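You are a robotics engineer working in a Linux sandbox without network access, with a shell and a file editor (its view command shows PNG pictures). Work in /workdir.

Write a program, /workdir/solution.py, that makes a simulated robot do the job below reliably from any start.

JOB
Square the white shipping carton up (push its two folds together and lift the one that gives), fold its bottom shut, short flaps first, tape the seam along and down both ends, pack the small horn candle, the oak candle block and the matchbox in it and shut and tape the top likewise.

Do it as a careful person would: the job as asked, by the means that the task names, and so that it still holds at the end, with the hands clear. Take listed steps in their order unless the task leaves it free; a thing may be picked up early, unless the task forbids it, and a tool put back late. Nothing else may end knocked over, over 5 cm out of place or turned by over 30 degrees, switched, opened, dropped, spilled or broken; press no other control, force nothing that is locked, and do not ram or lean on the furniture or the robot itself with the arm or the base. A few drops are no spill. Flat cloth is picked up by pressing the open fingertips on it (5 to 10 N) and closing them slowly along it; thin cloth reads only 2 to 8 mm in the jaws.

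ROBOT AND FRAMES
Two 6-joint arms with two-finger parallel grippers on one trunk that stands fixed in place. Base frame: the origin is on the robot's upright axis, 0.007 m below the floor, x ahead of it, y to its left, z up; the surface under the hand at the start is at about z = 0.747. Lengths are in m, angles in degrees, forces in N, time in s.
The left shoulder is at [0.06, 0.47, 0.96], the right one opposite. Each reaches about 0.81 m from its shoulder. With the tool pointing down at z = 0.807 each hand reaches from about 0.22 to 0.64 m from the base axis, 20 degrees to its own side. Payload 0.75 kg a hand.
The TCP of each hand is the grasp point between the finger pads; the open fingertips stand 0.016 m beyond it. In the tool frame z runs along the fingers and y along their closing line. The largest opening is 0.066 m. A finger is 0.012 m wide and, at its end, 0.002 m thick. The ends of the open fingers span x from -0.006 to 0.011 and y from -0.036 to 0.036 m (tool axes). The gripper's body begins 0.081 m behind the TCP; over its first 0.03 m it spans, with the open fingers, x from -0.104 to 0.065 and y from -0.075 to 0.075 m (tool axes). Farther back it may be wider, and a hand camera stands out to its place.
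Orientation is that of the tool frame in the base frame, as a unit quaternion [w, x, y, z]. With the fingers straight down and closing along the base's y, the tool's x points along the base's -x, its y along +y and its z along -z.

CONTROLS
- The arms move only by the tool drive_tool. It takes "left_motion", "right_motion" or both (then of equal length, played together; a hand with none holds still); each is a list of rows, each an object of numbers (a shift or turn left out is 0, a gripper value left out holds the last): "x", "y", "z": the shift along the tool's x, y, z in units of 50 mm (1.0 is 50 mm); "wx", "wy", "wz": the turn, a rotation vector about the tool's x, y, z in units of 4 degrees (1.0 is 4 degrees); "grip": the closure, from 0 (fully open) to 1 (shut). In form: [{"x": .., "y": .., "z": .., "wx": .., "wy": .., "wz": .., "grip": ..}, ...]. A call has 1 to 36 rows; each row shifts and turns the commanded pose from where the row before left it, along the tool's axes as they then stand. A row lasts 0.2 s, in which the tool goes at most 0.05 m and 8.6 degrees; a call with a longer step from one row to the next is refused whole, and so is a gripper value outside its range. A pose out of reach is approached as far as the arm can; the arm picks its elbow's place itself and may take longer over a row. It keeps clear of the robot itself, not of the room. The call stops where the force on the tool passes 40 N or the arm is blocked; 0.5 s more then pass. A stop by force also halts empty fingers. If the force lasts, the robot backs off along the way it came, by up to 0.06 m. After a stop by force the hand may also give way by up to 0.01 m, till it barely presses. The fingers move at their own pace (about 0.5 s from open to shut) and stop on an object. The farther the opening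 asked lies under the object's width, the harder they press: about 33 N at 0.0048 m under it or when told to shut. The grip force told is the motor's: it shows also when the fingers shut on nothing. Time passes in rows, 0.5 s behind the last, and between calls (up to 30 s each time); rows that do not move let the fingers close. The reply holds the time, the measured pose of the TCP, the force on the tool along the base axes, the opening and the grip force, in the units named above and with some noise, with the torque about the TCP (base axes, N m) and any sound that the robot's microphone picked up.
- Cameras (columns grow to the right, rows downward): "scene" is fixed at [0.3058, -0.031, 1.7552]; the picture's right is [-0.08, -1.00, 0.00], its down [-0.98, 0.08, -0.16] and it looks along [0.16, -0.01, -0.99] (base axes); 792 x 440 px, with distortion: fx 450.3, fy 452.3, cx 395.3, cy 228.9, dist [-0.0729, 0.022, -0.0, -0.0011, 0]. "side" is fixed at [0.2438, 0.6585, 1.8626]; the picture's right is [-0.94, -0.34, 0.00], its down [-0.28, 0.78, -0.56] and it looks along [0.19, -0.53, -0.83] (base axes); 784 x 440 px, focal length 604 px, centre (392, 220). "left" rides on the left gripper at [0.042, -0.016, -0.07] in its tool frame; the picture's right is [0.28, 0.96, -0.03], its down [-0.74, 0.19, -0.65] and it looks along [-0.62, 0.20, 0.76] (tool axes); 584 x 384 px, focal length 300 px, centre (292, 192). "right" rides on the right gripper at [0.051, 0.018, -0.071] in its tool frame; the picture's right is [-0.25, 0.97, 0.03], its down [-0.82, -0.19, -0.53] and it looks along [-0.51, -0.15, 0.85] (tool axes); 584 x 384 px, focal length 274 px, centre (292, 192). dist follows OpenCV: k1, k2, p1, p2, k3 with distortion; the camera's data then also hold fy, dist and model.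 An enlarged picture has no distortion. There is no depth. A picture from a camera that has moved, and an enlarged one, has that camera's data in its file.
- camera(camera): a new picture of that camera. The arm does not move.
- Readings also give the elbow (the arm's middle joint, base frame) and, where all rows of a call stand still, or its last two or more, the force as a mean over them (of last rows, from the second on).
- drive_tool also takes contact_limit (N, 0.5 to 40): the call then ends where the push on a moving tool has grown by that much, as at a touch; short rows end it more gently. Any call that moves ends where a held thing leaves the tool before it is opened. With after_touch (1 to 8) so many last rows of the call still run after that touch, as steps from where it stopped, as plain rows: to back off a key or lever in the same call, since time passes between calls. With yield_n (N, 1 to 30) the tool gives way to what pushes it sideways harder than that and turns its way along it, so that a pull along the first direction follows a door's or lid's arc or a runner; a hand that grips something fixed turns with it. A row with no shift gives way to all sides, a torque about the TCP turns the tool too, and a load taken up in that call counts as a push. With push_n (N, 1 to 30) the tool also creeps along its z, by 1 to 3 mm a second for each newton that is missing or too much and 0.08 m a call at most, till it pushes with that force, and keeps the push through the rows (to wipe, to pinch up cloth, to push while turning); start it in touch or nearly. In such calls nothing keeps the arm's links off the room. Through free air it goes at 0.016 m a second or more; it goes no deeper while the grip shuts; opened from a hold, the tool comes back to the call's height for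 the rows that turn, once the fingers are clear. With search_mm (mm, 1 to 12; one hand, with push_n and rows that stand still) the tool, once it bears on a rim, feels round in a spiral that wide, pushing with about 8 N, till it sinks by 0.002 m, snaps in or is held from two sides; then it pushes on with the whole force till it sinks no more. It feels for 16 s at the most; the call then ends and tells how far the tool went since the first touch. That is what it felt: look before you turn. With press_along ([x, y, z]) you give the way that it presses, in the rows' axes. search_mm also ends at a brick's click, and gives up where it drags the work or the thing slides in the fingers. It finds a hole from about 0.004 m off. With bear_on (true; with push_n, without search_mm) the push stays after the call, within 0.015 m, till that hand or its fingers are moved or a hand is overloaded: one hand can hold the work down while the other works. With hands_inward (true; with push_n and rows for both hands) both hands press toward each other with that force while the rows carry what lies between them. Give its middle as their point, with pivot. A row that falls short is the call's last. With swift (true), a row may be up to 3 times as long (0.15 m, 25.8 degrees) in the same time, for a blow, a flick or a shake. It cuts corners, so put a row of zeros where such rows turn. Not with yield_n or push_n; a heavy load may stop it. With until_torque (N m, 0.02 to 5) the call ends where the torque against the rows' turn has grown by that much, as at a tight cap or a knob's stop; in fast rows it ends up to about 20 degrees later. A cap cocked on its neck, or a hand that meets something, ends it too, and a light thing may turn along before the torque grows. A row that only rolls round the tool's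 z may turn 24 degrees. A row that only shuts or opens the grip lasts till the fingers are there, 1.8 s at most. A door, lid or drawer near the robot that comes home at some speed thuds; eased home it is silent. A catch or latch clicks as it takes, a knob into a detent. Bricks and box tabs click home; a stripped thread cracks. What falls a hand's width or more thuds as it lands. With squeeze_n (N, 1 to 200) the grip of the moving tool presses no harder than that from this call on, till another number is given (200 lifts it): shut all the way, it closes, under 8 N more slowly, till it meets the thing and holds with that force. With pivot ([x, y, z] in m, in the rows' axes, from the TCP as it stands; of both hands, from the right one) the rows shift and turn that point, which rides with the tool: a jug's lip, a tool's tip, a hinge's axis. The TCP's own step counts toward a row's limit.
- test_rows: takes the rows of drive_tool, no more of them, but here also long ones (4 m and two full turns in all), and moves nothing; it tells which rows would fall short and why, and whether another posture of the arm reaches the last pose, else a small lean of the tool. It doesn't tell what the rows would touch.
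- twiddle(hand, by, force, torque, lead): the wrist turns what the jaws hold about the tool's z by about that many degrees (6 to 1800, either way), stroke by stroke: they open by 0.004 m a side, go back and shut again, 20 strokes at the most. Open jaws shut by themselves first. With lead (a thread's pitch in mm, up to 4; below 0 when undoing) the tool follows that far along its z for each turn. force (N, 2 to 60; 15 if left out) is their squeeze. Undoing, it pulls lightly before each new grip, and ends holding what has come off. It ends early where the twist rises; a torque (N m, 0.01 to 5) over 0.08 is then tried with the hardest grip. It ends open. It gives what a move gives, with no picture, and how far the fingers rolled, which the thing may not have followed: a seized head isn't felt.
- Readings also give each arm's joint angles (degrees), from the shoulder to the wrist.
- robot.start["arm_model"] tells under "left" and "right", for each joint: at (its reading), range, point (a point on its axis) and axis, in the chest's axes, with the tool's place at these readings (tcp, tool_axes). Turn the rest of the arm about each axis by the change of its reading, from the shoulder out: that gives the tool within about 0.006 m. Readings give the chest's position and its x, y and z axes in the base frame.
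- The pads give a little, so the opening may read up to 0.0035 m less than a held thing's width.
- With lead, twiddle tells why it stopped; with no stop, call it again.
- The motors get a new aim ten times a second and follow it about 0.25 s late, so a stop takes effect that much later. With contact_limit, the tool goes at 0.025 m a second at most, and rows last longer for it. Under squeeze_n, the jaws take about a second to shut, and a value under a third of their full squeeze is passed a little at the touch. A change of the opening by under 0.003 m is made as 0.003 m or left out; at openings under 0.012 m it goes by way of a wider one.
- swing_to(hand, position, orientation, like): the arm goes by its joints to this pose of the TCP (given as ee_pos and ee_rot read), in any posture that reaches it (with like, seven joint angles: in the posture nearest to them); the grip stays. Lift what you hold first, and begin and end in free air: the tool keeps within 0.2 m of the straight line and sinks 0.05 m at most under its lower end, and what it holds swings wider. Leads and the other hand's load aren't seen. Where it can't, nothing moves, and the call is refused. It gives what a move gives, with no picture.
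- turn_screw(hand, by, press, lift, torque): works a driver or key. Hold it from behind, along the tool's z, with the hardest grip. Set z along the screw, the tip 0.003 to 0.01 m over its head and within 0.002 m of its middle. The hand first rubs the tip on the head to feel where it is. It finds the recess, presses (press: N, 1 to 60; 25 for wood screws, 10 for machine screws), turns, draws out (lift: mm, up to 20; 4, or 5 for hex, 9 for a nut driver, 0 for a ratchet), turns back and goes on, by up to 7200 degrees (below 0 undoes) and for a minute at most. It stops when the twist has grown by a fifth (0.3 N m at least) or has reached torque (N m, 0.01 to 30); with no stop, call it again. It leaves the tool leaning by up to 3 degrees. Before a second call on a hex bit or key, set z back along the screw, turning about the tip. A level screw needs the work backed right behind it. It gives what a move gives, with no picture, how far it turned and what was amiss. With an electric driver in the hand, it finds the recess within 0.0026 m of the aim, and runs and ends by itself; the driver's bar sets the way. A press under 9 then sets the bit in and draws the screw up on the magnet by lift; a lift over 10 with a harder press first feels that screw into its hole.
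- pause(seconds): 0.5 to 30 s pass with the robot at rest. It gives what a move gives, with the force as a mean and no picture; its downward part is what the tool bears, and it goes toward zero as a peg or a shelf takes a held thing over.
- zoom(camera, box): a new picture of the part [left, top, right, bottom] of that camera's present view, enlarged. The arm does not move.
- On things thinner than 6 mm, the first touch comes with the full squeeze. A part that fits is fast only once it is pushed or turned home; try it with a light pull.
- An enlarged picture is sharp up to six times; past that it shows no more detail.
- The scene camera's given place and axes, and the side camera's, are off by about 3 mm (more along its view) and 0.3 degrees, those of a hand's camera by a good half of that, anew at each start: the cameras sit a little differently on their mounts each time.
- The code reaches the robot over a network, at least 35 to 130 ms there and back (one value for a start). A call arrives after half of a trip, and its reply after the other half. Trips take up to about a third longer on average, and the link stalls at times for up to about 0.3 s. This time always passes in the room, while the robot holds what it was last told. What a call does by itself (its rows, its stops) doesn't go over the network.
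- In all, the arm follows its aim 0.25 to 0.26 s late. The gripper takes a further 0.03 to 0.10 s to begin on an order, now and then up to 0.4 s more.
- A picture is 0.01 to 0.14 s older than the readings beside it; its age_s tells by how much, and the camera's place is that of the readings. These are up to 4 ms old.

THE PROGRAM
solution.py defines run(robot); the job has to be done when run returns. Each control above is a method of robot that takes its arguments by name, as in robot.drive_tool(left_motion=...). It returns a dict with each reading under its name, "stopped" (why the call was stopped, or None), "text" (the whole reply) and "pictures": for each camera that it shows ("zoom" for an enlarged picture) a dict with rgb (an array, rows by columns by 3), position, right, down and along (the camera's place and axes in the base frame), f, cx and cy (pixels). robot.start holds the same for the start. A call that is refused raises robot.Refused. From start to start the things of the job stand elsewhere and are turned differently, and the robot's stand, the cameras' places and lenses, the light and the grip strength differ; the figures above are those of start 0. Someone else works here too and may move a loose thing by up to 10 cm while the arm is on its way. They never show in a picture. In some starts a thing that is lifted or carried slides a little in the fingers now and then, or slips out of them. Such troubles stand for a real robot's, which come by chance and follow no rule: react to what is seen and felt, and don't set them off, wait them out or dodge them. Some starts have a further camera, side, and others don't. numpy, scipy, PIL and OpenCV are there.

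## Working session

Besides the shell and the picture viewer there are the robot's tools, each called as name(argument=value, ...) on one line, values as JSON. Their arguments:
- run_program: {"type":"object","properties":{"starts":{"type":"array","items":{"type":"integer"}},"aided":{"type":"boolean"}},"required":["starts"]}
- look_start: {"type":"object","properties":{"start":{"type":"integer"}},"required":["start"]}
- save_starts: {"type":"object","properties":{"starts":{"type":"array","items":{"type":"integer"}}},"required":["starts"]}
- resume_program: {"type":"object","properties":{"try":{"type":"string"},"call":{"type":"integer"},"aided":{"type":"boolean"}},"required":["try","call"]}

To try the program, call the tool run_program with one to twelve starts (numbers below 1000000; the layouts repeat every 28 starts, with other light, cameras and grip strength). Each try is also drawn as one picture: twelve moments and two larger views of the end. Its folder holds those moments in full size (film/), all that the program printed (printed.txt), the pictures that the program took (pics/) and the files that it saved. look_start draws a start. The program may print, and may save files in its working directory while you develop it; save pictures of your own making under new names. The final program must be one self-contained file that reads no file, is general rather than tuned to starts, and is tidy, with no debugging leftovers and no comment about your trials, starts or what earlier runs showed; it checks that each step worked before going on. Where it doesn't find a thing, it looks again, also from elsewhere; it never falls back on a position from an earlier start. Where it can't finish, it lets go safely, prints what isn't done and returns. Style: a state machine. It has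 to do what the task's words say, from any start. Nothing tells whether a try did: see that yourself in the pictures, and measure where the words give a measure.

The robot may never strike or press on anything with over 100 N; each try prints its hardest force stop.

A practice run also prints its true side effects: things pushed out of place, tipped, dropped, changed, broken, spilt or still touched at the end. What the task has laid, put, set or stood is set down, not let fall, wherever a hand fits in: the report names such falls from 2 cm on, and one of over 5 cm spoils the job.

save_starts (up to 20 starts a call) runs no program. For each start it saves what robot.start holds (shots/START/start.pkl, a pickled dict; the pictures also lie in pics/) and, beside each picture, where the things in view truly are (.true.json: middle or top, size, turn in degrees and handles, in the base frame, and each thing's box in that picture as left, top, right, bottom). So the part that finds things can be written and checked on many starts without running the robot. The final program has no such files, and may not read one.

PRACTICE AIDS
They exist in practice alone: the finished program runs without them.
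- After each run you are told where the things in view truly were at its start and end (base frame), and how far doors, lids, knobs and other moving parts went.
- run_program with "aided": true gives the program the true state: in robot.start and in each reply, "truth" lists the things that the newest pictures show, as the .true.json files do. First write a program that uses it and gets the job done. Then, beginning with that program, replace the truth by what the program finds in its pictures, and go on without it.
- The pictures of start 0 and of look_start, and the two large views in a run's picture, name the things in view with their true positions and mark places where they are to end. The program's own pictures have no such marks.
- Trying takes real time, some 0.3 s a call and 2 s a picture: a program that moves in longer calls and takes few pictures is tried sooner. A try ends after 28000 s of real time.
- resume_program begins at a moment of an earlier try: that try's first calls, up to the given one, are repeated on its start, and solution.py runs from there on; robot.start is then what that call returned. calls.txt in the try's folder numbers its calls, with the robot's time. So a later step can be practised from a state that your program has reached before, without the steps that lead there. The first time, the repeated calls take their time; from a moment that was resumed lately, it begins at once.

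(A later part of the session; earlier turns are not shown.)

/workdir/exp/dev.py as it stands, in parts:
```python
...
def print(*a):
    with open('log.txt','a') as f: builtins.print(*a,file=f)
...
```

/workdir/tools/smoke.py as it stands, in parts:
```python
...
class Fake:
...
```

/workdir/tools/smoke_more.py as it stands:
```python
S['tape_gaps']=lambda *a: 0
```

```bash
cd /workdir && cat src/55_hands.py; sed -n 1,260p src/60_job.py
```

```text
# ---------------------------------------------------------------- handling

PAD = vec(0.004, 0, 0)             # where the fingers pinch a flap
HEEL = vec(0.011, 0, 0.016)        # the corner of a leaning fingertip that touches down
TOE = vec(-0.003, 0, 0.016)        # and the one that leads
DRAGGING_OPTIONS = [(30, 20, 38, 45), (0, 20, -20, 40)]   # the hand's lean, and its turn from the line to its shoulder


class Hands(Watch):
    """Chooses among ways of doing a thing, and takes and puts down loose things."""

    def __init__(self, robot):
        super().__init__(robot)
        self.option, self.failures = None, Counter()   # the options in use, and how often each has failed
        self.homes, self.strays = {}, set()            # by their kinds: where things belong, and which have to go back

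    def merit(self, runs, but=None):
        """How many degrees of the joints, or millimetres of room, runs of way points have to spare."""
        plans = {arm: arm.plan(run) for arm, run in runs.items()}
        worst = min(easy for easy, _ in plans.values())
        if worst < -20:
            return worst
        balls = [[arm.balls(q, way.opening) for q, way in zip(plans[arm][1], run)] for arm, run in runs.items()]
        gaps = [ball_gap(a, b) - 0.005 for a, b in zip(*balls)] if len(balls) == 2 else []
        swept = np.vstack([b[7:] for path in balls for b in path])
        ideal = [arm.ideal_hand(q) for arm in runs for q in plans[arm][1]]
        gaps += [box_gap(np.vstack([swept] + ideal), [PLATFORM]) - 0.003, ball_gap(swept, self.clutter(but))]
        if but:
            gaps.append(box_gap(swept, self.carton.boxes))
        return min(worst, 1000 * min(gaps))

    def choose(self, build, options, but=None):
        """The merit of the first options with which build() gives easy runs, or else of the best, and the options."""
        tried = []
        for option in itertools.product(*options):
            tried.append((min(self.merit(build(*option), but), 5) - 4 * self.failures[option], option))
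            if tried[-1][0] > 4:
                break
        return max(tried, key=lambda t: t[0])

    def easiest(self, build, *options):
        return build(*self.choose(build, options)[1])

    def approach(self, build, *options, kind=None):
        """Brings the hands to where the runs of build() begin and looks again from there; gives the runs."""
        for patience in (2, 1, 0, 0):
            merit, option = self.choose(build, options, kind)
            if merit < (-8 if kind in GOODS else -25):
                raise Trouble('the work is out of reach')
            self.option, runs = option, build(*option)
            self.reach(runs)

            def in_place(index):
                if not kind:
                    self.glance(*runs)
                elif not self.see_thing(kind, *runs) and patience:
                    self.find(kind, self.things[kind].centre)
                return self.arrived(build(*option), index)

            if in_place(0):
                if not kind:
                    return build(*option)
                self.hover(build(*option))
                if in_place(1):
                    return {arm: run[1:2] + run[1:] for arm, run in build(*option).items()}
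        raise Trouble('the work does not stay in its place')

    def arrived(self, runs, index):
        return all(norm(run[index].p - arm.way.p) < 0.02 and angle_between(run[index].R, arm.way.R) < 12
                   for arm, run in runs.items())

    def hover(self, runs):
        """Goes exactly to the second way points of the runs."""
        self.move(part(runs, 0, 2))
        self.settle(*runs)

    def descend(self, runs, speed=0.06):
        self.hover(runs)
        self.move(part(runs, 2), speed)

    def feel(self, runs):
        """Presses on as the first way points say; gives the runs, shifted to where the hands met the surface."""
        self.move(part(runs, 0, 1), 0.03)
        felt = {}
        for arm, run in runs.items():
            p, R, _, force, at, _ = run[0]
            off = unit(force) * np.clip(unit(force) @ (arm.point(at) - p - R @ at), -0.015, 0.015)
            felt[arm] = [way._replace(p=way.p + off) for way in run]
        return felt

    def grasp_run(self, arm, thing, *option):
        way = thing.grasp(*option)
        return {arm: [backed(way, *thing.standoff), backed(way, 0.04), way, backed(way, 0, Z * 0.085)]}

    def pick(self, arm, kind, *options):
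        runs = self.approach(lambda *option: self.grasp_run(arm, self.things[kind], *option), *options, kind=kind)
        self.descend(part(runs, 0, 3))
        self.jaws(0, arm, squeeze_n=kind.squeeze)
        thing = self.things[kind]
        if kind not in self.strays and norm(self.homes.setdefault(kind, thing).box.centre - thing.box.centre) > 0.03:
            self.homes[kind] = thing
        askew = wrap(bearing(arm.way.R[:, 1]) - bearing(thing.R[:, 1]) - kind.turns[0], 90)
        arm.grip, arm.busy = thing.nudged(vec(0, 0, 0, askew, 0)).gripped(*arm.way[:2]), True
        self.check_grip(arm)
        self.move({arm: arm.shifted(Z * 0.085)}, 0.06)
        self.check_grip(arm)

    def holds(self, arm):
        return arm.grip is not None and abs(arm.width - arm.grip.width) < 0.011

    def check_grip(self, arm):
        if not self.holds(arm):
            raise Trouble('the %s is not in the jaws' % arm.grip.name)

    def release(self, arm):
        arm.grip, arm.busy = None, False
        self.jaws(min(OPEN, arm.width + 0.016), arm, squeeze_n=200)

    def laying_run(self, arm, thing):
        way = placed(thing.centre, thing.R @ arm.grip.R.T, at=arm.grip.centre)
        return {arm: [backed(way, 0, Z * 0.085), way]}

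    def put(self, arm, thing):
        """Lays what the arm holds down in the pose of `thing`."""
        runs = self.laying_run(arm, thing)
        self.reach(runs)
        self.check_grip(arm)
        self.move(runs, 0.06)
        self.things[type(thing)] = thing
        self.strays.discard(type(thing))
        self.release(arm)
        self.move({arm: [backed(arm.way, 0.03), backed(arm.way, 0.03, Z * 0.06)]})

    def put_back(self, arm):
        home = self.homes[type(arm.grip)]
        poses = [home.nudged(vec(0, 0, 0, turned, 0)) for turned in (0, 5, -5, 10, -10)]
        self.put(arm, *self.choose(lambda pose: self.laying_run(arm, pose), [poses], type(home))[1])

    def dragging_run(self, arm, track, turned, opening, lean, aside):
        """The fingertips press on a thing and slide it over the table, along a track of points."""
        toward = bearing(track[0] - arm.shoulder) + aside * arm.sign
        slid = [placed(point, leaning(heading(toward + by), lean), opening, -Z * 6, HEEL)
                for point, by in zip(track, np.linspace(0, turned, len(track)))]
        return {arm: [backed(slid[0], 0, Z * 0.085), backed(slid[0], 0, Z * 0.025), *slid,
                      backed(slid[-1], 0), backed(slid[-1], 0, Z * 0.085)]}

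    def drag(self, build, *options, kind=None):
        runs = self.approach(build, *options, kind=kind)
        self.move(part(runs, 0, 2), 0.06)
        self.move(self.feel(part(runs, 2)), 0.035)

    def withdraw(self, arm):
        """Takes a hand a little way off the work, along its fingers if it can."""
        def run(back, up, lean):
            way = backed(arm.way, back, Z * up)
            return {arm: [swung(way, way.p, cross(way.p - arm.shoulder, Z), lean)]}

        if self.slack(arm, arm.q).min() < -0.005:
            self.move(self.easiest(run, (0,) if arm.grip else (0.045, 0.02, 0), (0.05,) if arm.grip else (0.025, 0.05), (0, 8, 16)), 0.06)

    def let_go(self):
        """Sets down what the hands hold and takes them off the work."""
        for arm in self.arms:
            self.anchor(arm)
        pinching = [arm for arm in self.arms if arm.grip is None and arm.squeeze > 8 and 0.001 < arm.width < 0.007]
        if pinching:
            with suppress(Trouble):
                self.move({arm: arm.shifted(-Z * 0.09) for arm in pinching}, 0.025, contact_limit=7)
        for arm in sorted(self.arms, key=self.holds, reverse=True):
            if not self.holds(arm):
                if arm.grip:
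                    self.lost[type(arm.grip)] = level(arm.point()) + Z * self.table
                with suppress(Trouble):
                    self.release(arm)
            with suppress(Trouble):
                self.withdraw(arm)
        for arm in self.arms:
            if self.holds(arm):
                self.put_back(arm)


# ---------------------------------------------------------------- the job

# Where the carton is worked on (x, y and yaws, the best first): with its ends, or its sides, toward the hands.
UPRIGHT = [(x, y, yaw) for yaw in (-85, -70, -55) for y in (-0.085, -0.1) for x in (0.375, 0.39, 0.405)]
CROSSWISE = [(x, y, -90) for y in (-0.045, -0.03, -0.06) for x in (0.385, 0.37, 0.4, 0.415)]
LENGTHWISE = [(x, y, -25) for y in (-0.04, -0.06) for x in (0.42, 0.44)]
ASLANT = [(x, y, -40) for x in (0.405, 0.415, 0.425) for y in (-0.085, -0.07, -0.1)]
ASIDE = [(x, -0.13, -40) for x in (0.41, 0.425)]
AJAR = 53   # folded long flaps spring back to this angle
OPENING_OPTIONS = [(0, -0.015, 0.015)]   # how far from the middle of the folds
STANDING_OPTIONS = [(25, 30, 35, 40), (0, 12, -12, -24)]   # how steeply and how far askew the hand comes
# Where each thing goes in the carton (to the right, away from the robot), and how the hand rolls to get there.
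BERTHS = {Horn: (-0.008, -0.04, -20), Block: (-0.015, 0.036, 20), Matchbox: (0.06, 0.038, 20)}
PACKING_LEANS = 25, 33, 20   # the hand's leans with which they can be put there, the best first
ATTEMPTS = {'clear': 14, 'align': 8, 'open_up': 8, 'flare': 7, 'pack': 7, 'tape': 6, 'recover': 9}   # at one stage of the job; 4 for the other states


class Job(Hands):
    """The states. Each does one step, looks whether it worked, and gives the next state."""

    def __init__(self, robot):
        super().__init__(robot)
        self.packed, self.taped, self.cleared = [], [], False
        self.attempts = Counter()

    def attempt(self, state):
        """Under this name the attempts at a state are counted."""
        return state.__name__, len(self.taped), len(self.packed)

    def tries(self, state):
        return self.attempts[self.attempt(state)]

    def judge(self):
        """The state that the carton, as it was last seen, calls for."""
        carton = self.carton
        if len(self.things) + len(self.packed) <= len(GOODS):
            return self.take_stock
        if not self.cleared:
            return self.clear
        if abs(carton.R[2, 2]) < 0.9:
            return self.align if carton.corner < 15 or self.standing_merit(carton) < -3 else self.stand_up
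        if carton.upper in self.taped:
            return self.turn_over if carton.upper == BOTTOM else self.tidy
        if not self.taped and abs(carton.corner - 90) > 6:
            return self.square
        if self.taped and len(self.packed) < len(GOODS):
            return self.flare
        if self.upper_folds(LONG).min() > 40:
            return self.tape
        return self.fold_long if self.upper_folds(SHORT).min() > 80 else self.fold_short

    def recover(self):
        """After a mishap, frees the hands and looks how things stand."""
        self.failures[self.option] += 1
        self.option = None
        self.let_go()
        if self.ground:
            self.review()
        self.strays |= {Gun} & set(self.lost)
        for kind in list(self.lost):
            self.find(kind, self.lost[kind])
            del self.lost[kind]
        return self.judge()

    def review(self):
        """Looks at the carton; if it was being taped, also whether it stays shut and the tape is whole."""
        if not self.carton.shut or self.carton.upper in self.taped:
            return self.see_carton()
        self.see_carton(self.carton, self.carton.folded(LONG, AJAR))
        if self.carton.shut and self.see_tape(0.051 if self.tries(self.tape) < 3 else 0.035):
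            self.taped.append(self.carton.upper)

    # -- making room

    def take_stock(self):
        for arm in self.arms:
            self.anchor(arm)
        self.look_round()
        for kind in (Gun,) + GOODS[::-1]:
            self.find(kind)
        self.ground.add(self.things.values())
        return self.clear

    def handiness(self, thing, leans=PACKING_LEANS[:1]):
        """The merit with which the left hand can take a thing squarely."""
        return self.choose(lambda *option: self.grasp_run(self.left, thing, *option), (thing.turns, leans), type(thing))[0]

    def clear(self):
        """Moves the goods that lie in the way, or awkwardly, to a plain place in front of the left arm."""
        for kind in GOODS:
            thing = self.things[kind]
            if (self.handiness(thing) < 2 or (thing.balls[:, 1] - thing.balls[:, 3]).min() < 0.16
                    or box_gap(thing.balls, self.carton.boxes) < 0.07):
                self.park(kind)
                return self.clear
        self.cleared = True
        return self.align

    def park(self, kind):
        """One move toward that: the left hand takes it there, the right hands it over, or it is drawn nearer."""
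        thing = self.things[kind]
        askews = sorted({0, *kind.play, *-vec(*kind.play)}, key=abs)
        turns = [turned + half + askew for askew in askews for half in (0, 180) for turned in kind.turns]
        options = turns, (25, 10, 40, 54), (0, 8, -8, 14, -14)

        def takers(pose):
            return (arm for arm in self.arms
                    if self.choose(lambda *option: self.grasp_run(arm, pose, *option), options, kind)[0] > 0)

        for arm in takers(thing):
            self.pick(arm, kind, *options)
            return self.put(arm, self.parking_place(arm, kind))
        for other in GOODS[:GOODS.index(kind)]:
            if other in self.things and norm(self.things[other].centre - thing.centre) < 0.2:
                return self.park(other)

        def build(arm, *stance):
            centre, _, half = self.things[kind].box
            return self.dragging_run(arm, centre + Z * half[2] + np.linspace(ZERO, step, 3), turned, thing.width - 0.012, *stance)

        for turned, length, toward in itertools.product((0, 30, -30), (0.07, 0.1, 0.13), range(75, 300, 15)):
            step = heading(toward) * length
            poses = [thing.nudged(vec(*step, turned, 0) * t) for t in (0.3, 0.7, 1)]
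            swept = np.vstack([pose.balls for pose in poses])
            if (min(ball_gap(swept, self.clutter(kind)), box_gap(swept, self.carton.boxes)) > 0
                    and self.choose(build, [self.arms] + DRAGGING_OPTIONS, kind)[0] > -3
                    and all(any(takers(pose)) for pose in poses[1:])):
                self.drag(build, self.arms, *DRAGGING_OPTIONS, kind=kind)
                return self.find(kind, poses[2].centre)
        raise Trouble('the %s is out of reach' % kind.name)

    def parking_place(self, arm, kind):
        if arm is self.left:
            region, best, leans = self.ground.plain & (PLAN[..., 0] > 0.4) & (PLAN[..., 1] > 0.25), vec(0.47, 0.55, 0), [25]
        else:
            region, best, leans = self.ground.room > 0.05, vec(0.42, 0, 0), [25, 40]
        spots = PLAN[::7, ::7][region[::7, ::7]]
        apart = cdist(spots, level(self.clutter(kind)[:, :3])).min(axis=1)
        spots = spots[np.argsort(np.linalg.norm(spots - best, axis=1) - 10 * np.minimum(apart, 0.11))]
        for spot, yaw in itertools.product(spots[:150], (0, 25, -25, 50, -50, 180, 155, 205, 90, 65, 115, 270, 245, 295)):
            thing = kind(spot + Z * (self.table + 0.002), turn(Z, yaw), arm.grip.size)
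            if self.merit(self.laying_run(arm, thing), kind) > 3 and self.handiness(thing, leans) > 4:
                return thing
        raise Trouble('there is no free place for the %s' % kind.name)

    def align(self):
        """Slides the flat carton to where both hands can open it and stand it up."""
        def handy(flat):
            opening = self.choose(lambda *option: self.opening_runs(flat, *option), OPENING_OPTIONS)[0]
            return opening > 1 and self.standing_merit(flat.opened(22).resting(self.table)) > 1

        def cost(flat):
            return (np.hypot(norm(level(flat.centre - vec(0.47, -0.12, 0))), 0.003 * wrap(bearing(flat.R[:, 0]) + 90))
                    + 4 * max(0, 0.06 - box_gap(self.clutter(), flat.boxes)))

        flats = sorted((Carton.lying(vec(x, y, self.table + FLAT_HEIGHT), yaw, FLAT_CORNER) for x in (0.445, 0.465)
                        for y in np.arange(-0.18, 0, 0.015) for yaw in (-100, -90, -80)), key=cost)
        goal = next(filter(handy, flats), flats[0])
        there = np.abs(level(goal.corners() - self.carton.corners())[:2]).max() < 0.012
        if handy(self.carton) or there and self.tries(self.align) > 1:
            return self.open_up if self.carton.corner < 15 else self.stand_up

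        def build(share, across, *stance):
            u, fold = unit(level(self.carton.R[:, 0])), level(self.carton.corners()[0])
            middle = fold + u * (LENGTH + WIDTH) / 2 + Z * (self.table + 0.01)
            turned, step = wrap(bearing(goal.R[:, 0]) - bearing(u)), level(goal.centre - middle)

            def track(offset):
                return [middle + step * t + turn(Z, turned * t) @ offset for t in np.linspace(0, share, 5)]

            corner = min((u * 0.15 * i + cross(Z, u) * across * k for i in (1, -1) for k in (1, -1)),
                         key=lambda offset: norm(track(offset)[2] - self.left.shoulder))
            return {arm: self.dragging_run(arm, track(-corner * arm.sign), 0, 0.016, *stance)[arm] for arm in self.arms}

        self.drag(build, (1, 0.6, 0.3), (0.03, 0.1), *DRAGGING_OPTIONS)
        self.see_carton(goal, self.carton)
        return self.judge()

    def spot(self, carton, places):
        """The carton at the first of these places where it has room."""
        def room(placed_carton):
            feet = np.array([flap.hinge + flap.crease * k for flap in map(placed_carton.flap, LONG) for k in (-0.03, 0.03)])
            return min(0.015, self.ground.margin(feet).min(), box_gap(self.clutter(), placed_carton.boxes) - 0.01)

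        return max((carton.stood(*place) for place in places), key=room)

    # -- squaring up

    def opening_runs(self, flat, aside):
        """The left hand stops the lower fold, the right pushes the other against it and lifts it."""
        u = unit(level(flat.R[:, 0]))
        stop = level(flat.corners()[0]) + Z * self.table + cross(Z, u) * aside
        lean = (24, 27, 31, 35)[self.tries(self.open_up) % 4]
        sole = norm(HEEL - TOE)
        hinge = stop + u * LENGTH + Z * sole * sin(10)

        def left(out=0.0, up=0.0, push=0, down=0):
            return placed(stop - u * out + Z * (up + sole * sin(lean)), leaning(u, lean), 0.05, u * push - Z * down, TOE)

        def right(angle, out=0.0, up=0.0, push=0, down=0):
            fold = hinge + u * (WIDTH * cos(angle) + 0.0015) + Z * max(0, WIDTH * sin(angle) - 0.005)
            return placed(fold + u * out + Z * up, leaning(-u, np.clip(angle + 1, 10, 25)), 0.05, -u * push - Z * down, TOE)

        start = flat.corner
        pairs = [(left(0.012, 0.08), right(0, 0.012, 0.08)), (left(0.01, 0.012), right(0, 0.01, 0.012)),
                 (left(0.01, down=7), right(0, 0.01, down=7))]
        for angle, push in ((0, 0), (0, 6), (3.5, 12), (5, 16), (6.5, 17), (9.5, 16), (14, 13), (20, 11), (35, 9), (50, 5),
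                            (70, 3), (55, 0), (40, 0), (28, 0), (18, 0)):
            push = min(push, 100 / max(start, 1))
            pairs.append((left(push=push, down=4), right(max(angle, start), push=push)))
        pairs += [(left(0.012), right(18, 0.012)), (left(0.012, 0.09), right(18, 0.012, 0.08))]
        return dict(zip(self.arms, map(list, zip(*pairs))))

    def open_up(self):
        entry = self.approach(lambda *option: self.opening_runs(self.carton, *option), *OPENING_OPTIONS)
        self.hover(entry)
        runs = self.feel(part(entry, 2))
        self.move(part(runs, 0, 3), 0.015)
        self.move(part(runs, 3, 8), 0.006)
        self.move(part(runs, 8, 10), 0.03)
        if norm(self.left.point(TOE) - self.right.point(TOE)) < LENGTH + WIDTH - 0.004:
            self.move(part(runs, 10, 12), 0.06)
            self.wait(20)
            self.move(part(runs, 12), 0.06)
        else:
            self.move({arm: [way._replace(force=ZERO) for way in run[8::-1]] + entry[arm][1::-1]
                       for arm, run in runs.items()}, 0.05)
        self.see_carton(self.carton.opened(26), self.carton.opened(14), self.carton)
        return self.judge()

    def standing_merit(self, carton):
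        return self.choose(lambda *option: self.standing_run(carton, *option), STANDING_OPTIONS)[0]

    def standing_run(self, carton, slope, skew):
        """The right hand takes the upper long bottom flap between its jaws, tips the carton up and lets it hang."""
        away = -unit(level(carton.R[:, 2]))
        u = cross(away, Z)
        far_edge = level(carton.centre + away * (HALF_WALL + FLAP)) + Z * self.table

        def hold(pose, bend, steep, opening):
            flap = pose.flap(2, BOTTOM)
            R = frame(-flap.along(-steep), x=pose.R[:, 0]) @ turn(Y, -skew)
            return placed(flap.point(0.04, -bend) + flap.crease * ((pose.centre - flap.hinge) @ flap.crease), R, opening, at=PAD)

        bend = -carton.flap(2, BOTTOM).angle
        gap = slope - bend
        run = [hold(carton.moved(turn(u, -gap * t), far_edge), bend + gap * t, slope - gap * t,
                    min(OPEN, 0.016 + 0.075 * abs(sin(gap * (1 - 2 * t))))) for t in np.linspace(0, 0.5, 4)]
        ahead = backed(run[0], 0, -away * 0.05)
        goal = self.standing_place(carton)
        lifted, over = backed(run[-1], 0, Z * 0.06 + away * 0.02), hold(goal, 0, 0, 0)
        return {self.right: [backed(ahead, 0, Z * 0.05), ahead] + run
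                + [backed(blend(lifted, over, t), 0, Z * min(0.035, t / 10)) for t in np.linspace(0, 1, 6)]
                + [backed(hold(goal, 10, 10, 0), 0, -Y * 0.04)]}

    def standing_place(self, carton):
        return self.spot(Carton(ZERO, frame(Z, x=-Y), carton.corner, carton.folds).resting(self.table), UPRIGHT)
```

```bash
cd /workdir && sed -n 261,700p src/60_job.py
```

```text
    def stand_up(self):
        arm = self.right
        runs = self.approach(lambda *option: self.standing_run(self.carton, *option), *STANDING_OPTIONS)
        self.descend(part(runs, 0, 6), 0.05)
        self.pinch(arm)
        self.move(part(runs, 6, -1), 0.08)
        self.carton = hanging = self.standing_place(self.carton).moved(np.eye(3), ZERO, Z * 0.035)
        arm.busy, flap = True, hanging.flap(2)
        guesses = [hanging.moved(turn(flap.crease, bend), flap.hinge).folded([2], -bend).opened(hanging.corner + wider)
                   for bend in (3, 13) for wider in (-4, 8)]
        views = self.look_at(hanging.centre, 0.36, 30)
        seen = best_fit(fit_carton(views, guess, 0.02, aloft=True) for guess in guesses).shape
        goal = self.standing_place(seen)
        Q = goal.R @ seen.R.T

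        def plumb(nearer):
            down = arm.way._replace(p=goal.centre - Y * nearer + Q @ (arm.way.p - seen.centre), R=Q @ arm.way.R)
            return {arm: [backed(down, 0, Z * 0.02), down]}

        nearer, = self.choose(plumb, [np.arange(0, 0.08, 0.015)])[1]
        self.move(plumb(nearer), 0.03)
        arm.busy = False
        self.leave(0.03, arm)
        self.see_carton(goal.moved(np.eye(3), ZERO, -Y * nearer))
        return self.judge()

    def pinch(self, *arms):
        self.jaws(0, *arms, squeeze_n=200)
        if not all(0.001 < arm.width < 0.007 for arm in arms):
            raise Trouble('the flap is not in the jaws')

    def square(self):
        """Each hand pinches a short flap, and both swing the walls well past square and back."""
        goal = self.spot(self.carton.opened(90), CROSSWISE)

        def build(lean):
            start = np.r_[self.carton.centre[:2], bearing(self.carton.R[:, 0]), self.carton.corner, 0, lean]
            aloft = vec(0.31, -0.09, -90, 158, 0.05, 0)
            end = np.r_[goal.centre[:2], bearing(goal.R[:, 0]), 90, 0, 0]

            def ways(pose, higher=0.0, steeper=0, opening=0.0):
                x, y, yaw, corner, up, tilt = pose
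                carton = self.carton.stood(x, y, yaw).opened(corner)
                return [placed(carton.flap(2 - arm.sign).point(0.052, 0) + Z * (up + higher),
                               leaning(heading(yaw + corner), tilt + steeper), opening, at=PAD) for arm in self.arms]

            pairs = [ways(start, 0.07, 12, 0.028), ways(start, 0.046, 8, 0.028), ways(start, 0, 0, 0.028)]
            pairs += [ways(start + (aloft - start) * t, 0.05 * t * (1 - t)) for t in np.linspace(0, 1, 7)]
            pairs += [ways(aloft + (end - aloft) * t, 0.02 * t) for t in (0.33, 0.67, 1)] + [ways(end)]
            return dict(zip(self.arms, map(list, zip(*pairs))))

        runs = self.approach(build, (0, 4, 8, 12))
        self.descend(part(runs, 0, 3))
        self.pinch(*self.arms)
        self.move(part(runs, 3, -4))
        self.wait(4)
        self.move(part(runs, -4), 0.08)
        self.leave(0.05, *self.arms)
        self.see_carton(goal.opened(88))
        return self.judge()

    def leave(self, opening, *arms):
        """Opens the jaws and draws them off the flaps."""
        self.jaws(opening, *arms)
        ways = {}
        for arm in arms:
            way = backed(arm.way, 0.055)
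            sideways = cross(way.p - arm.shoulder, Z)
            ways[arm] = max((swung(way, way.p, sideways, lean) for lean in (0, 5, 10, 15)),
                            key=lambda option: min(arm.plan([option])[0], 3))
        self.move(ways, 0.1)

    # -- moving the standing carton

    def astray(self, station):
        return np.abs(self.spot(self.carton, station).corners() - self.carton.corners()).max()

    def bring(self, station):
        """Takes the carton to its place: by a long flap, or by two corners if it is shut."""
        if self.astray(station) > 0.016:
            goal = self.spot(self.carton, station)
            (self.shove if self.upper_folds(LONG).min() > 40 else self.tow)(goal)
            self.see_carton(goal)

    def along_with(self, way, goal, lift=0.0):
        """Way points that go along with the carton to the goal."""
        turned, step = wrap(bearing(goal.R[:, 0]) - bearing(self.carton.R[:, 0])), level(goal.centre - self.carton.centre)
        ways = [swung(way, self.carton.centre, Z, turned * t, step * t + Z * lift * (t < 1)) for t in np.linspace(0, 1, 7)]
        return [moved._replace(force=moved.R @ way.R.T @ way.force) for moved in ways]

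    def tow(self, goal):
        def build(arm, side, end, lean):
            flap = self.carton.facing(-(X + Y) * side, LONG)
            R = frame(-flap.along(np.clip(flap.angle, -25, 25)), x=flap.crease * end) @ turn(Y, -lean)
            way = placed(flap.point(0.052), R, 0.036, at=PAD)
            return {arm: [backed(way, 0.08), backed(way, 0.05), way] + self.along_with(way._replace(opening=0), goal, 0.004)}

        runs = self.approach(build, self.arms[::-1], (1, -1), (1, -1), (0, 12, -12, 24))
        self.descend(part(runs, 0, 3))
        self.pinch(*runs)
        self.move(part(runs, 3))
        self.leave(0.03, *runs)

    def shove(self, goal):
        """The open hands cage two opposite corners and slide the carton along."""
        def run(corner, lean):
            toward = -unit(self.carton.flap(corner % 4).out + self.carton.flap((corner - 1) % 4).out)
            point = level(self.carton.corners()[corner % 4]) + Z * (self.carton.lid[2] - 0.026) + toward * 0.027
            way = placed(point, leaning(toward, lean), OPEN, toward, TOE)
            off = [backed(way, 0, Z * up - toward * 0.018) for up in (0.085, 0.045, 0)]
            return off + self.along_with(way, goal) + [self.along_with(clear, goal)[-1] for clear in off[::-1]]

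        self.descend(self.approach(lambda *option: {arm: run(option[2] + arm.sign, lean) for arm, lean in zip(self.arms, option)},
                                   (20, 35, 8), (20, 35, 8), range(4)), 0.04)

    # -- flaps

    def upper_folds(self, walls):
        return self.carton.folds[self.carton.upper, list(walls)]

    def fold_short(self):
        """Pushes both short flaps far in and holds them there, so that they spring back to level."""
        self.bring(CROSSWISE)

        def run(arm):
            flap = self.carton.facing(-Y * arm.sign, SHORT)
            away = flap.crease * np.sign(flap.crease[0])

            def way(angle, push=0, up=0.0):
                lean, radius = np.interp(angle, (-20, 60, 90), (50, 22, 8)), np.interp(angle, (30, 90), (0.055, 0.035))
                R = frame(-Z * cos(lean) - flap.out * sin(lean) + away * sin(np.interp(angle, (60, 90), (0, 8))), x=-away)
                normal = flap.normal(angle)
                return placed(flap.point(radius, angle) + normal * 0.004 + Z * up, R, 0, -normal * push)

            return ([way(min(flap.angle, 70) - 18, up=0.04), way(min(flap.angle, 85) - 15), way(flap.angle)]
                    + [way(angle, np.interp(angle, (30, 90), (4, 7))) for angle in np.linspace(flap.angle + 10, 145, 8)]
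                    + [way(120), way(100), way(70), way(70, up=0.09)])

        runs = self.approach(lambda: {arm: run(arm) for arm in self.arms})
        self.descend(part(runs, 0, -4), 0.05)
        self.wait(20)
        self.move(part(runs, -4), 0.07)
        self.see_carton(self.carton.folded(SHORT, 88))
        return self.judge()

    def folding_run(self, arm, aside):
        flap = self.carton.facing(-Y * arm.sign, LONG)
        toward = turn(Z, aside) @ -flap.out

        def way(angle, push=0, back=0.0, up=0.0):
            normal = flap.normal(angle)
            point = flap.point(0.06, angle) - self.carton.lengthwise(X) * 0.02 + normal * 0.003 - toward * back + Z * up
            return placed(point, leaning(toward, np.interp(angle, (-20, 10), (70, 60))), 0, -normal * push, HEEL)

        return ([way(flap.angle, 0, 0.04, 0.05), way(flap.angle, 0, 0.02, 0.005), way(flap.angle)]
                + [way(angle, 5) for angle in np.linspace(flap.angle + 5, 90, 8)] + [way(90, 10)]
                + [way(70), way(50), way(35), way(35, 0, 0.03, 0.03)])

    def fold_long(self):
        """Folds both long flaps shut and holds them, so that they spring back only part of the way."""
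        self.bring(ASLANT)
        runs = self.approach(lambda *asides: {arm: self.folding_run(arm, aside) for arm, aside in zip(self.arms, asides)},
                             (28, 38), (-20, 20))
        self.descend(part(runs, 0, -4), 0.04)
        self.wait(15)
        self.move(part(runs, -4), 0.07)
        self.see_carton(self.carton.folded(LONG, AJAR))
        return self.judge()

    def flaring_runs(self, walls, *stances):
        def run(arm, nearer, lean):
            flap = self.carton.facing(-Y * arm.sign, walls)
            away = flap.crease * np.sign(flap.crease[0])

            def way(angle, tilt, opening=0.0, radius=0.052):
                return placed(flap.point(radius, angle) - away * nearer, turn(flap.crease, tilt) @ leaning(away, lean),
                              opening, at=PAD)

            first = way(flap.angle, -12, 0.05, 0.07)
            return ([backed(first, 0.065), backed(first, 0.035), first, way(min(flap.angle, 5), -12, 0.05)]
                    + [way(angle, angle) for angle in (-12, -30, -45, -35, -22)])

        return {arm: run(arm, *stance) for arm, stance in zip(self.arms, stances)}

    def flare(self):
        """Bends the top flaps outward, to make room for the hand."""
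        for walls, station, nearer in ((LONG, LENGTHWISE, (0, 0.03, 0.06)), (SHORT, CROSSWISE, (0, 0.025))):
            if self.upper_folds(walls).max() < -12:
                continue
            stances = list(itertools.product(nearer, (0, 12, -12, 24)))
            options = [walls], stances, stances
            if walls is SHORT or self.choose(self.flaring_runs, options)[0] < 0:
                self.bring(station)
            runs = self.approach(self.flaring_runs, *options)
            self.descend(part(runs, 0, 4))
            self.pinch(*self.arms)
            self.move(part(runs, 4, -2))
            self.wait(4)
            self.move(part(runs, -2))
            self.leave(0.025, *self.arms)
            self.see_carton(self.carton.folded(walls, -21))
            return self.flare
        self.bring(CROSSWISE)
        return self.pack

    def turning_runs(self, pitch, dip, x, yaw):
        """The right hand sways the carton aside on its flaps, and the left pinches the long one that juts out.

        It rolls the carton over, sets its far end down and lets it swivel in the jaws till it stands.
        """
        carton = self.carton
        u = carton.lengthwise(X)
        a = cross(Z, u)
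        edge = level(carton.facing(a, LONG, TOP).point(0.055)) - u * 0.088 - a * 0.009 + Z * (self.table + 0.018)
        R = leaning(u, 90 - pitch)
        press = placed(carton.lid + a * 0.05, leaning(a, 20), 0.06, -Z * 18, HEEL)
        swayed = press._replace(p=press.p - a * 0.028 - Z * 0.004, force=press.force - a * 3)
        run = [placed(edge - u * back + Z * up, R, 0.02, u * push)
               for back, up, push in ((0.05, 0.07, 0), (0.04, 0.012, 0), (0.036, 0, 0), (0.036, 0, 0), (0, 0, 2))]
        middle = R.T @ (level(carton.centre) + Z * (self.table + 0.09) - edge) + TIP
        run.append(placed(edge + Z * 0.05, R, 0))
        place = vec(x, -0.04, 0)
        for t in np.linspace(0.125, 1, 8):
            R = leaning(heading(bearing(u) * (1 - t) + yaw * t), 90 - pitch * (1 - t)) @ turn(Z, -180 * t)
            run.append(placed(level(carton.centre) * (1 - t) + place * t + Z * (self.table + 0.17 + 0.08 * t * (1 - t)), R, 0, at=middle))
        u, a = heading(yaw), heading(yaw + 90)
        foot = place + Z * self.table - a * 0.077 + u * 0.114
        run += [placed(foot + turn(a, pitch * (1 - t)) @ (Z * 0.163 - u * 0.202), leaning(u, 90 - dip * t) @ turn(Z, 180), 0, -Z * 3 * t)
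                for t in np.linspace(0, 1, 5)]
        return {self.right: [backed(press, 0, Z * 0.06), backed(press, 0, Z * 0.015), press, swayed,
                             swayed._replace(force=swayed.force - u * 3)], self.left: run}

    def turn_over(self):
        left, right = self.arms
        options = (30, 33), (28, 20), (0.42, 0.44), (-20, -12)
        if self.choose(self.turning_runs, options)[0] < 0:
            self.bring(ASIDE)
        runs = self.approach(self.turning_runs, *options)
        self.descend(part(runs, 0, 5), 0.03)
        self.pinch(left)
        if (right.point(HEEL) - left.point()) @ self.carton.lengthwise(X) > 0.102 and left.width < 0.0035:
            raise Trouble('the flap is barely in the jaws')
        self.move({right: [right.shifted(), backed(right.way, 0.06, Z * 0.03)], left: left.shifted()})
        self.retire(right)
        self.move({left: runs[left][5]}, 0.06)
        self.move({left: runs[left][6:-5]}, spin=25)
        self.move({left: runs[left][-5:]}, 0.05)
        self.pinch(left)
        u = unit(level(left.way.R[:, 2]))
        centre = left.point() + u * 0.088 + cross(Z, u) * 0.077
        goal = self.carton.rolled(180).stood(*centre[:2], bearing(u)).resting(self.table)
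        self.carton, left.busy = goal, True

        def steadying(farther, end, lean):
            way = placed(goal.facing(-Y, LONG).point(0.05, 0) + u * farther, leaning(u * end, lean * -end), 0.05, at=PAD)
            return {right: [backed(way, 0.09), backed(way, 0.05), way], left: [left.way] * 3}

        runs = {right: self.easiest(steadying, (0.06, 0.03), (1, -1), (0, -12, 12, -24))[right]}
        self.reach(runs)
        self.descend(runs)
        self.pinch(right)
        self.jaws(0.014, left)
        self.move({left: [left.shifted(Z * 0.025 - u * 0.03), left.shifted(Z * 0.08 - u * 0.04)]}, 0.06)
        left.busy = False
        self.leave(0.03, right)
        self.see_carton(goal)
        return self.judge()

    # -- packing

    def packing_run(self, kind):
        grip = self.left.grip
        along, across, roll = BERTHS[kind]
        u = self.carton.lengthwise(-Y)
        lean = np.degrees(np.arccos(-grip.R[2, 2]))
        floor = level(self.carton.centre) + Z * (self.table + 0.008)
        berth = placed(floor + u * along + cross(Z, u) * across + Z * abs(sin(roll)) * grip.width / 2,
                       turn(u, roll) @ leaning(u, lean), at=grip.centre)
        aside = -u * (along + 0.03)
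        steps = Z * 0.19 + aside, Z * 0.08 + aside * 0.2, Z * 0.035, ZERO, turn(u, roll) @ Z * 0.04 - u * 0.006, Z * 0.19 + aside
        return {self.left: [backed(berth, 0, step) for step in steps]}

    def pack(self):
        arm = self.left
        for kind in GOODS:
            if kind in self.packed:
                continue
            if self.handiness(self.things[kind], PACKING_LEANS) < -3:
                self.park(kind)
                return self.pack
            self.pick(arm, kind, kind.turns, PACKING_LEANS)
            self.see_carton()
            runs = self.packing_run(kind)
            self.reach(runs)
            self.descend(part(runs, 0, 4), 0.05)
            self.check_grip(arm)
            self.release(arm)
            self.packed.append(kind)
            del self.things[kind]
            self.move(part(runs, 4), 0.08)
            return self.pack
        self.see_carton()
        return self.fold_short

    # -- taping

    def take_gun(self):
        from_wall = max(0, bearing(self.things[Gun].R[:, 0]) - 42)
        self.pick(self.right, Gun, sorted((0, 5, -5, 10, -10), key=lambda turned: abs(turned + from_wall)), [Gun.lean])

    def rolling(self, x, z, tilt, force=ZERO):
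        """The way point with the roller so many mm beyond and above the lid's middle, and the gun so tilted."""
        u, grip = self.carton.lengthwise(X), self.right.grip
        gun = frame(cross(u, Z), x=-Z * cos(tilt) - u * sin(tilt))
        return placed(self.carton.lid + (u * x + Z * z) / 1000, gun @ grip.R.T, 0, force, grip.at(Gun.roller + Z * 29))

    def stroke(self, bends, via, *track):
        """The roller comes by way of `via`, is pressed on, rolls along the track and is lifted."""
        side = 0 if track[0][1] > 0 else np.sign(track[0][0])
        force = -6.8 * side * self.carton.lengthwise(X) if side else -14 * Z
        off = vec(13 * side, 0 if side else 12, 0)
        return [self.rolling(*via)._replace(bends=bends), self.rolling(*track[0] + off), self.rolling(*track[0]),
                *(self.rolling(*point, force) for point in track), self.rolling(*track[-1] + off)]

    def outward_run(self, steep, tilt):
        """Up the far wall and along the far part of the seam. Tilted so, the gun does not pry the jaws open."""
        depth = 46 if self.taped else 55
        return {self.right: self.stroke(DOWN, (150, 60, steep - 12), (126, -depth, steep), (126, -8, steep))
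                + self.stroke(DOWN, (132, 24, steep - 10), (103, 12, tilt + 4), (35, 12, tilt))}

    def homeward_run(self, steep, tilt):
        """Along the rest of the seam, down the near wall and back up to its edge, and off over the blade."""
        first = 24 if self.tries(self.tape) % 2 else 40
        wall = [(-126, -depth, max(-74, steep - (57 - depth) / 4)) for depth in (first, 57, 7)]
        return {self.right: self.stroke(UP, (50, 32, tilt), (55, 12, tilt), (-110, 12, tilt))
                + self.stroke(UP, (-140, 24, steep + 20), *wall)
                + [self.rolling(-165, 0, -50), self.rolling(-160, 70, -45), self.rolling(-120, 110, -45)]}

    def pressing_run(self, along, across, opening, aside, lean):
        """The left hand holds the lid down."""
        u = self.carton.lengthwise(X)
        way = placed(self.carton.lid + u * along + cross(Z, u) * across, leaning(heading(bearing(u) - aside), lean), opening, at=HEEL)
        return {self.left: [backed(way, 0, Z * 0.08), backed(way, 0, Z * 0.035),
                            backed(way, 0, Z * 0.015)._replace(force=-Z * 12), way._replace(force=-Z * 20)]}

    def lay(self, *strokes):
        """Rolls each stroke, again and harder till the tape is heard to come off the roll."""
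        arm = self.right
        for stroke in strokes:
            self.move({arm: stroke[:2]}, 0.08)
            self.settle(arm)
            for harder in 0.85 + 0.15 * min(self.tries(self.tape), 3) + vec(0, 0.25, 0.5):
                self.move({arm: [way._replace(force=way.force * harder) for way in stroke[1:]]}, 0.04)
                self.check_grip(arm)
                if 'rip' in self.heard:
                    break
            else:
                raise Trouble('the tape does not take')

    def tape(self):
        """Lays one strip over the carton from the far wall to the near one."""
        left, right = self.arms
        if self.astray(ASLANT) > 0.028:
            self.bring(ASLANT)
        self.take_gun()
        outward = self.choose(self.outward_run, [(48, 44, 40, 35, 28), (0, -6, 6, 12)])[1]
        self.reach({right: [self.rolling(70, 100, 25)] + self.outward_run(*outward)[right]})
        self.see_gun(right)
        self.descend(self.approach(self.pressing_run, [-0.04], [0], [OPEN], (12, 22, 0, 30), (42, 34, 50)), 0.04)
        left.busy = True
        self.carton = self.carton.folded(range(4), 90)
        run = self.outward_run(*outward)[right]
        self.lay(run[:6], run[6:])

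        self.move({left: [left.shifted(), left.shifted(Z * 0.025), left.shifted(Z * 0.04 - self.carton.lengthwise(X) * 0.03)]}, 0.05)
        runs = self.easiest(self.pressing_run, [-0.02], [0.056], [0.03], (90, 78, 66, 55), (55, 65))
        self.reach(runs)
        self.move(runs, 0.06)
        run = self.easiest(self.homeward_run, range(-74, -54, 2), (-14, -20, -26, -32))[right]
        self.wring(right, run)
        self.lay(run[:6], run[6:-3])
        self.move({right: run[-3:]}, 0.08)

        self.move({left: [left.shifted(), backed(left.way, 0.05, Z * 0.04)]})
        left.busy = False
        self.put_back(right)
        self.review()
        return self.judge()

    def tidy(self):
        """Puts the gun back if it has slipped from the hand."""
        if Gun in self.strays and np.abs(self.things[Gun].balls - self.homes[Gun].balls).max() > 0.03:
            self.take_gun()
            self.put_back(self.right)
        return self.finish

    def finish(self):
        for arm in self.arms:
            self.retire(arm)
        print('The carton is packed, shut and taped.')

    def give_up(self):
        with suppress(Trouble):
            self.let_go()
        for arm in self.arms:
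            with suppress(Trouble):
                self.retire(arm)
        steps = ([('shutting and taping the bottom', BOTTOM in self.taped)]
                 + [('packing the ' + kind.name, kind in self.packed) for kind in GOODS]
                 + [('shutting and taping the top', TOP in self.taped)])
        print('Not done:', ', '.join(step for step, done in steps if not done) or 'tidying up')


def run(robot):
    job = Job(robot)
    state = job.take_stock
    while state:
        job.attempts[job.attempt(state)] += 1
        if job.tries(state) > ATTEMPTS.get(state.__name__, 4):
            state = job.give_up
        try:
            state = state()
        except (Trouble, robot.Refused) as trouble:
            print('%s: %s' % (state.__name__, trouble))
            state = job.recover if state != job.give_up else None
```

```bash
cd /workdir && awk 'length>120{print FILENAME":"FNR": "length}' src/*.py; python3 - <<'E'
import ast,re,collections
s=open('solution.py').read()
t=ast.parse(s)
names=[]
for n in ast.walk(t):
    if isinstance(n,(ast.FunctionDef,ast.ClassDef)): names.append(n.name)
    if isinstance(n,ast.Name) and isinstance(n.ctx,ast.Store): names.append(n.id)
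    if isinstance(n,ast.Attribute) and isinstance(n.ctx,ast.Store): names.append(n.attr)
    if isinstance(n,ast.alias): names.append(n.asname or n.name)
    if isinstance(n,ast.arg): names.append(n.arg)
loads=collections.Counter()
for n in ast.walk(t):
    if isinstance(n,ast.Name) and isinstance(n.ctx,ast.Load): loads[n.id]+=1
    if isinstance(n,ast.Attribute) and isinstance(n.ctx,ast.Load): loads[n.attr]+=1
print(sorted({n for n in names if not loads[n]}))
for a in ('force','torque'): print(a, re.findall(r'(?:arm|left|right|self)\.%s\b'%a,s))
# unused locals
for f in ast.walk(t):
    if isinstance(f,ast.FunctionDef):
        st={n.id for n in ast.walk(f) if isinstance(n,ast.Name) and isinstance(n.ctx,ast.Store)}|{a.arg for a in f.args.args}
        ld={n.id for n in ast.walk(f) if isinstance(n,ast.Name) and isinstance(n.ctx,ast.Load)}
        u=st-ld-{'_','self'}
        if u: print(f.name,u)
E
wc -l exp/dev2.py exp/j1.py; grep -n "\.force\b\|\.torque" exp/dev2.py exp/j1.py tools/smoke.py tools/env.py | head
```

```text
src/20_carton.py:93: 122
src/25_things.py:15: 121
src/25_things.py:65: 124
src/25_things.py:148: 137
src/30_vision.py:178: 121
src/30_vision.py:297: 134
src/30_vision.py:350: 123
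src/30_vision.py:408: 121
src/50_watch.py:35: 125
src/50_watch.py:148: 124
src/55_hands.py:161: 138
src/60_job.py:17: 150
src/60_job.py:88: 123
src/60_job.py:121: 130
src/60_job.py:136: 124
src/60_job.py:142: 122
src/60_job.py:184: 124
src/60_job.py:200: 121
src/60_job.py:204: 124
src/60_job.py:209: 123
src/60_job.py:245: 129
src/60_job.py:347: 122
src/60_job.py:348: 123
src/60_job.py:356: 125
src/60_job.py:373: 130
src/60_job.py:391: 122
src/60_job.py:422: 122
src/60_job.py:485: 138
src/60_job.py:488: 137
src/60_job.py:515: 121
src/60_job.py:540: 129
src/60_job.py:602: 134
src/60_job.py:635: 133
['_']
force ['self.force', 'self.force']
torque ['self.torque', 'self.torque']
take {'R'}
outline {'eye'}
parts {'eye'}
visible {'eye'}
parts {'eye'}
parts {'eye'}
   78 exp/dev2.py
  103 exp/j1.py
  181 total
exp/j1.py:61:        f=super().feel(runs); o=[round(1e3*float((f[a][0].p-runs[a][0].p)@unit(runs[a][0].force)),1) for a in runs]
```

```bash
cd /workdir && mkdir -p exp/bak079 && cp src/*.py exp/bak079/ && cat tools/smoke.py | head -70; cat tools/dryall.sh; cat tools/ed.py; grep -n "torque\|\.force" exp/dev2.py tools/dry.py 2>/dev/null | head
```

```text
"""runs the built solution.py on an ideal kinematic robot, perception stubbed"""
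import sys,os,pickle,shutil,glob,numpy as np
n=int(sys.argv[1]); D=f'/tmp/smoke_start{n}'; shutil.rmtree(D,ignore_errors=True); os.makedirs(D); os.chdir(D)
S={}; exec(compile(open('/workdir/solution.py').read(),'/workdir/solution.py','exec'),S)
if 'truething' not in S: exec(open('/workdir/exp/dev2.py').read(),S)
globals().update({k:v for k,v in S.items() if not k.startswith('__')})
LAY=pickle.load(open('/workdir/shots/lay.pkl','rb')); T=dict(pickle.load(open('/workdir/shots/more.pkl','rb')).get(n,{}),**{t['name']:t for t in LAY[n]['things']}); O,u,_=LAY[n]['flat']
class Fake:
    class Refused(Exception): pass
    def __init__(s):
        s.start=pickle.load(open(f'/workdir/shots/{n}/start.pkl','rb')); s.r=dict(s.start); s.A={h:Arm(h) for h in('left','right')}
        for a in s.A.values(): a.take(s.start); a.lean=np.eye(3); a.cmd=a.chain(a.read)[:2]
    def go(s,h,p,R,near=None):
        a=s.A[h]; a.cmd=p,R; q=a.solve(Way(p,R),a.read if near is None else near)
        if q is not None: a.read=q+a.give(q,ZERO,TIP)
        p,R=a.chain(a.read)[:2]; s.r.update({h+'_ee_pos':list(p),h+'_ee_rot':list(np.roll(Rotation.from_matrix(R).as_quat(),1)),h+'_joint angles':list(np.insert(np.degrees(a.read),2,0))})
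    def out(s,t,pics={}): s.r['clock']=round(s.r['clock']+t,1); return dict(s.r,stopped=None,text='',pictures=pics)
    def drive_tool(s,left_motion=(),right_motion=(),**o):
        assert set(o)<={'squeeze_n','contact_limit'}
        for h,rows in(('left',left_motion),('right',right_motion)):
            for r in rows:
                p,R=s.A[h].cmd; s.go(h,p+R@vec(r['x'],r['y'],r['z'])*.05,R@exp_rot(np.radians(4*vec(r['wx'],r['wy'],r['wz']))))
                if 'grip' in r:
                    f=sys._getframe(); k=None
                    while f: k=f.f_locals['kind'] if f.f_code.co_name=='pick' else k; f=f.f_back
                    g=getattr(JOB[0],h).grip; s.r[h+'_width']=max((1-r['grip'])*OPEN,g.width if g else k.breadth/1e3 if k else .003)
        return s.out(.5+.2*max(len(left_motion),len(right_motion)))
    def swing_to(s,hand,position,orientation,like): s.go(hand,vec(*position),Rotation.from_quat(np.roll(orientation,-1)).as_matrix()); return s.out(1)
    def pause(s,seconds): assert .5<=seconds<=30; return s.out(seconds)
    def camera(s,camera): return s.out(0,{camera:s.start['pictures'][camera]})
    def zoom(s,camera,box): return s.out(0,{'zoom':s.start['pictures'][camera]})
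JOB=[]; i0=Job.__init__; Job.__init__=lambda s,r:(JOB.append(s),i0(s,r))[1]
S['fit']=lambda v,b,sg,sp: Fit(b(np.zeros(len(sg))),.9,300,np.zeros(len(sg)))
S['find_flat']=lambda v,t: [Carton.lying(O+u*.185+Z*FLAT_HEIGHT,bearing(u),FLAT_CORNER)]
def srch(v,k,t,reg,*a):
    if k in JOB[0].things: return k(PLAN[reg].mean(0)+Z*t,np.eye(3))
    return truething(k,T[TN[k]])
S['search']=lambda *a: Fit(srch(*a),.9,50,None)
class G:
    def __init__(s,*a): s.heaps=np.zeros((0,4)); s.plain=(PLAN[...,1]>.5)&(PLAN[...,0]<.65); s.room=np.minimum(.2-PLAN[...,1],PLAN[...,0]-.2)
    def margin(s,p): return .2-p[:,1]
    def add(s,t): pass
S['Ground']=S['G']=G
if os.path.exists('/workdir/tools/smoke_more.py'): exec(open('/workdir/tools/smoke_more.py').read())
S['run'](Fake())
if os.path.exists('log.txt'): L=open('log.txt').read().split('\n'); print(len(L),'lines'); print('\n'.join([l for l in L[:-6] if 'TROUBLE' in l]+L[-6:]))
cd /workdir; python3 tools/dry.py `seq 0 13` > /tmp/a.txt 2>&1 & python3 tools/dry.py `seq 14 27` > /tmp/b.txt 2>&1; wait
cat /tmp/a.txt /tmp/b.txt | sed -E 's/(align|clear) \{jump: -99\} \[[^]]*\] -?[0-9]+\]( \|)?//g' | grep -vE '^[0-9]+ [0-9]+ s *$' | grep -v 'is packed' | cut -c1-300
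import re
def sub(f,a,b,n=1):
    p='/workdir/'+f; s=open(p).read()
    assert s.count(a)>=1,(f,a[:60]); assert n==0 or s.count(a)==n,(f,a[:60],s.count(a))
    open(p,'w').write(s.replace(a,b))
def between(f,a,b,new):
    p='/workdir/'+f; s=open(p).read(); assert s.count(a)==1,(f,a,s.count(a)); i=s.index(a); j=s.index(b,i+1) if b else len(s)
    open(p,'w').write(s[:i]+new+s[j:])
H,M,C,T,V,B,W,N,J=['src/'+x+'.py' for x in('00_head','10_motion','20_carton','25_things','30_vision','40_body','50_watch','55_hands','60_job')]
```

```bash
cd /workdir && cat tools/smoke_more.py 2>/dev/null; python3 - <<'E'
s=open('tools/smoke.py').read()
s=s.replace("stopped=None,text='',pictures","stopped=None,text='heard: rip',pictures")
s=s.replace("        assert set(o)<=","        HS.update(repr(([[round(v,5)+0 for v in r.values()] for r in list(left_motion)+list(right_motion)],o)).encode())\n        assert set(o)<=")
s=s.replace("class Fake:","import hashlib; HS=hashlib.md5()\nclass Fake:")
s=s.replace("S['run'](Fake())","Watch.see_tape=lambda s,d: True\nS['run'](Fake()); print('hash',HS.hexdigest())")
open('tools/smoke2.py','w').write(s)
E
(for n in 3 13; do python3 tools/smoke2.py $n | tail -2; done > /tmp/h1.txt) & (for n in 20 8; do python3 tools/smoke2.py $n | tail -2; done > /tmp/h2.txt); wait; cat /tmp/h1.txt /tmp/h2.txt | tee /tmp/h_before.txt
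```

```text
S['tape_gaps']=lambda *a: 0
The carton is packed, shut and taped.
hash cdf43c5293265b2b256ac07feebf21bd
The carton is packed, shut and taped.
hash 82c852acc299085dce0e6391c3a648ba
The carton is packed, shut and taped.
hash 1a1fb5b35df3f38967b0fbb8fe5bf049Traceback (most recent call last):
  File "/workdir/tools/smoke2.py", line 48, in <module>
    S['run'](Fake()); print('hash',HS.hexdigest())
    ~~~~~~~~^^^^^^^^
  File "/workdir/solution.py", line 2406, in run
    state = state()
  File "/workdir/solution.py", line 1806, in take_stock
    self.find(kind)
    ~~~~~~~~~^^^^^^
  File "/workdir/solution.py", line 1454, in find
    found = self.seek(views, kind, region)
  File "/workdir/solution.py", line 1444, in seek
    return search(views, kind, self.table, region)
  File "/workdir/tools/smoke2.py", line 40, in <lambda>
    S['search']=lambda *a: Fit(srch(*a),.9,50,None)
                               ~~~~^^^^
  File "/workdir/tools/smoke2.py", line 39, in srch
    return truething(k,T[TN[k]])
                       ~^^^^^^^
KeyError: 'red tape gun'
```

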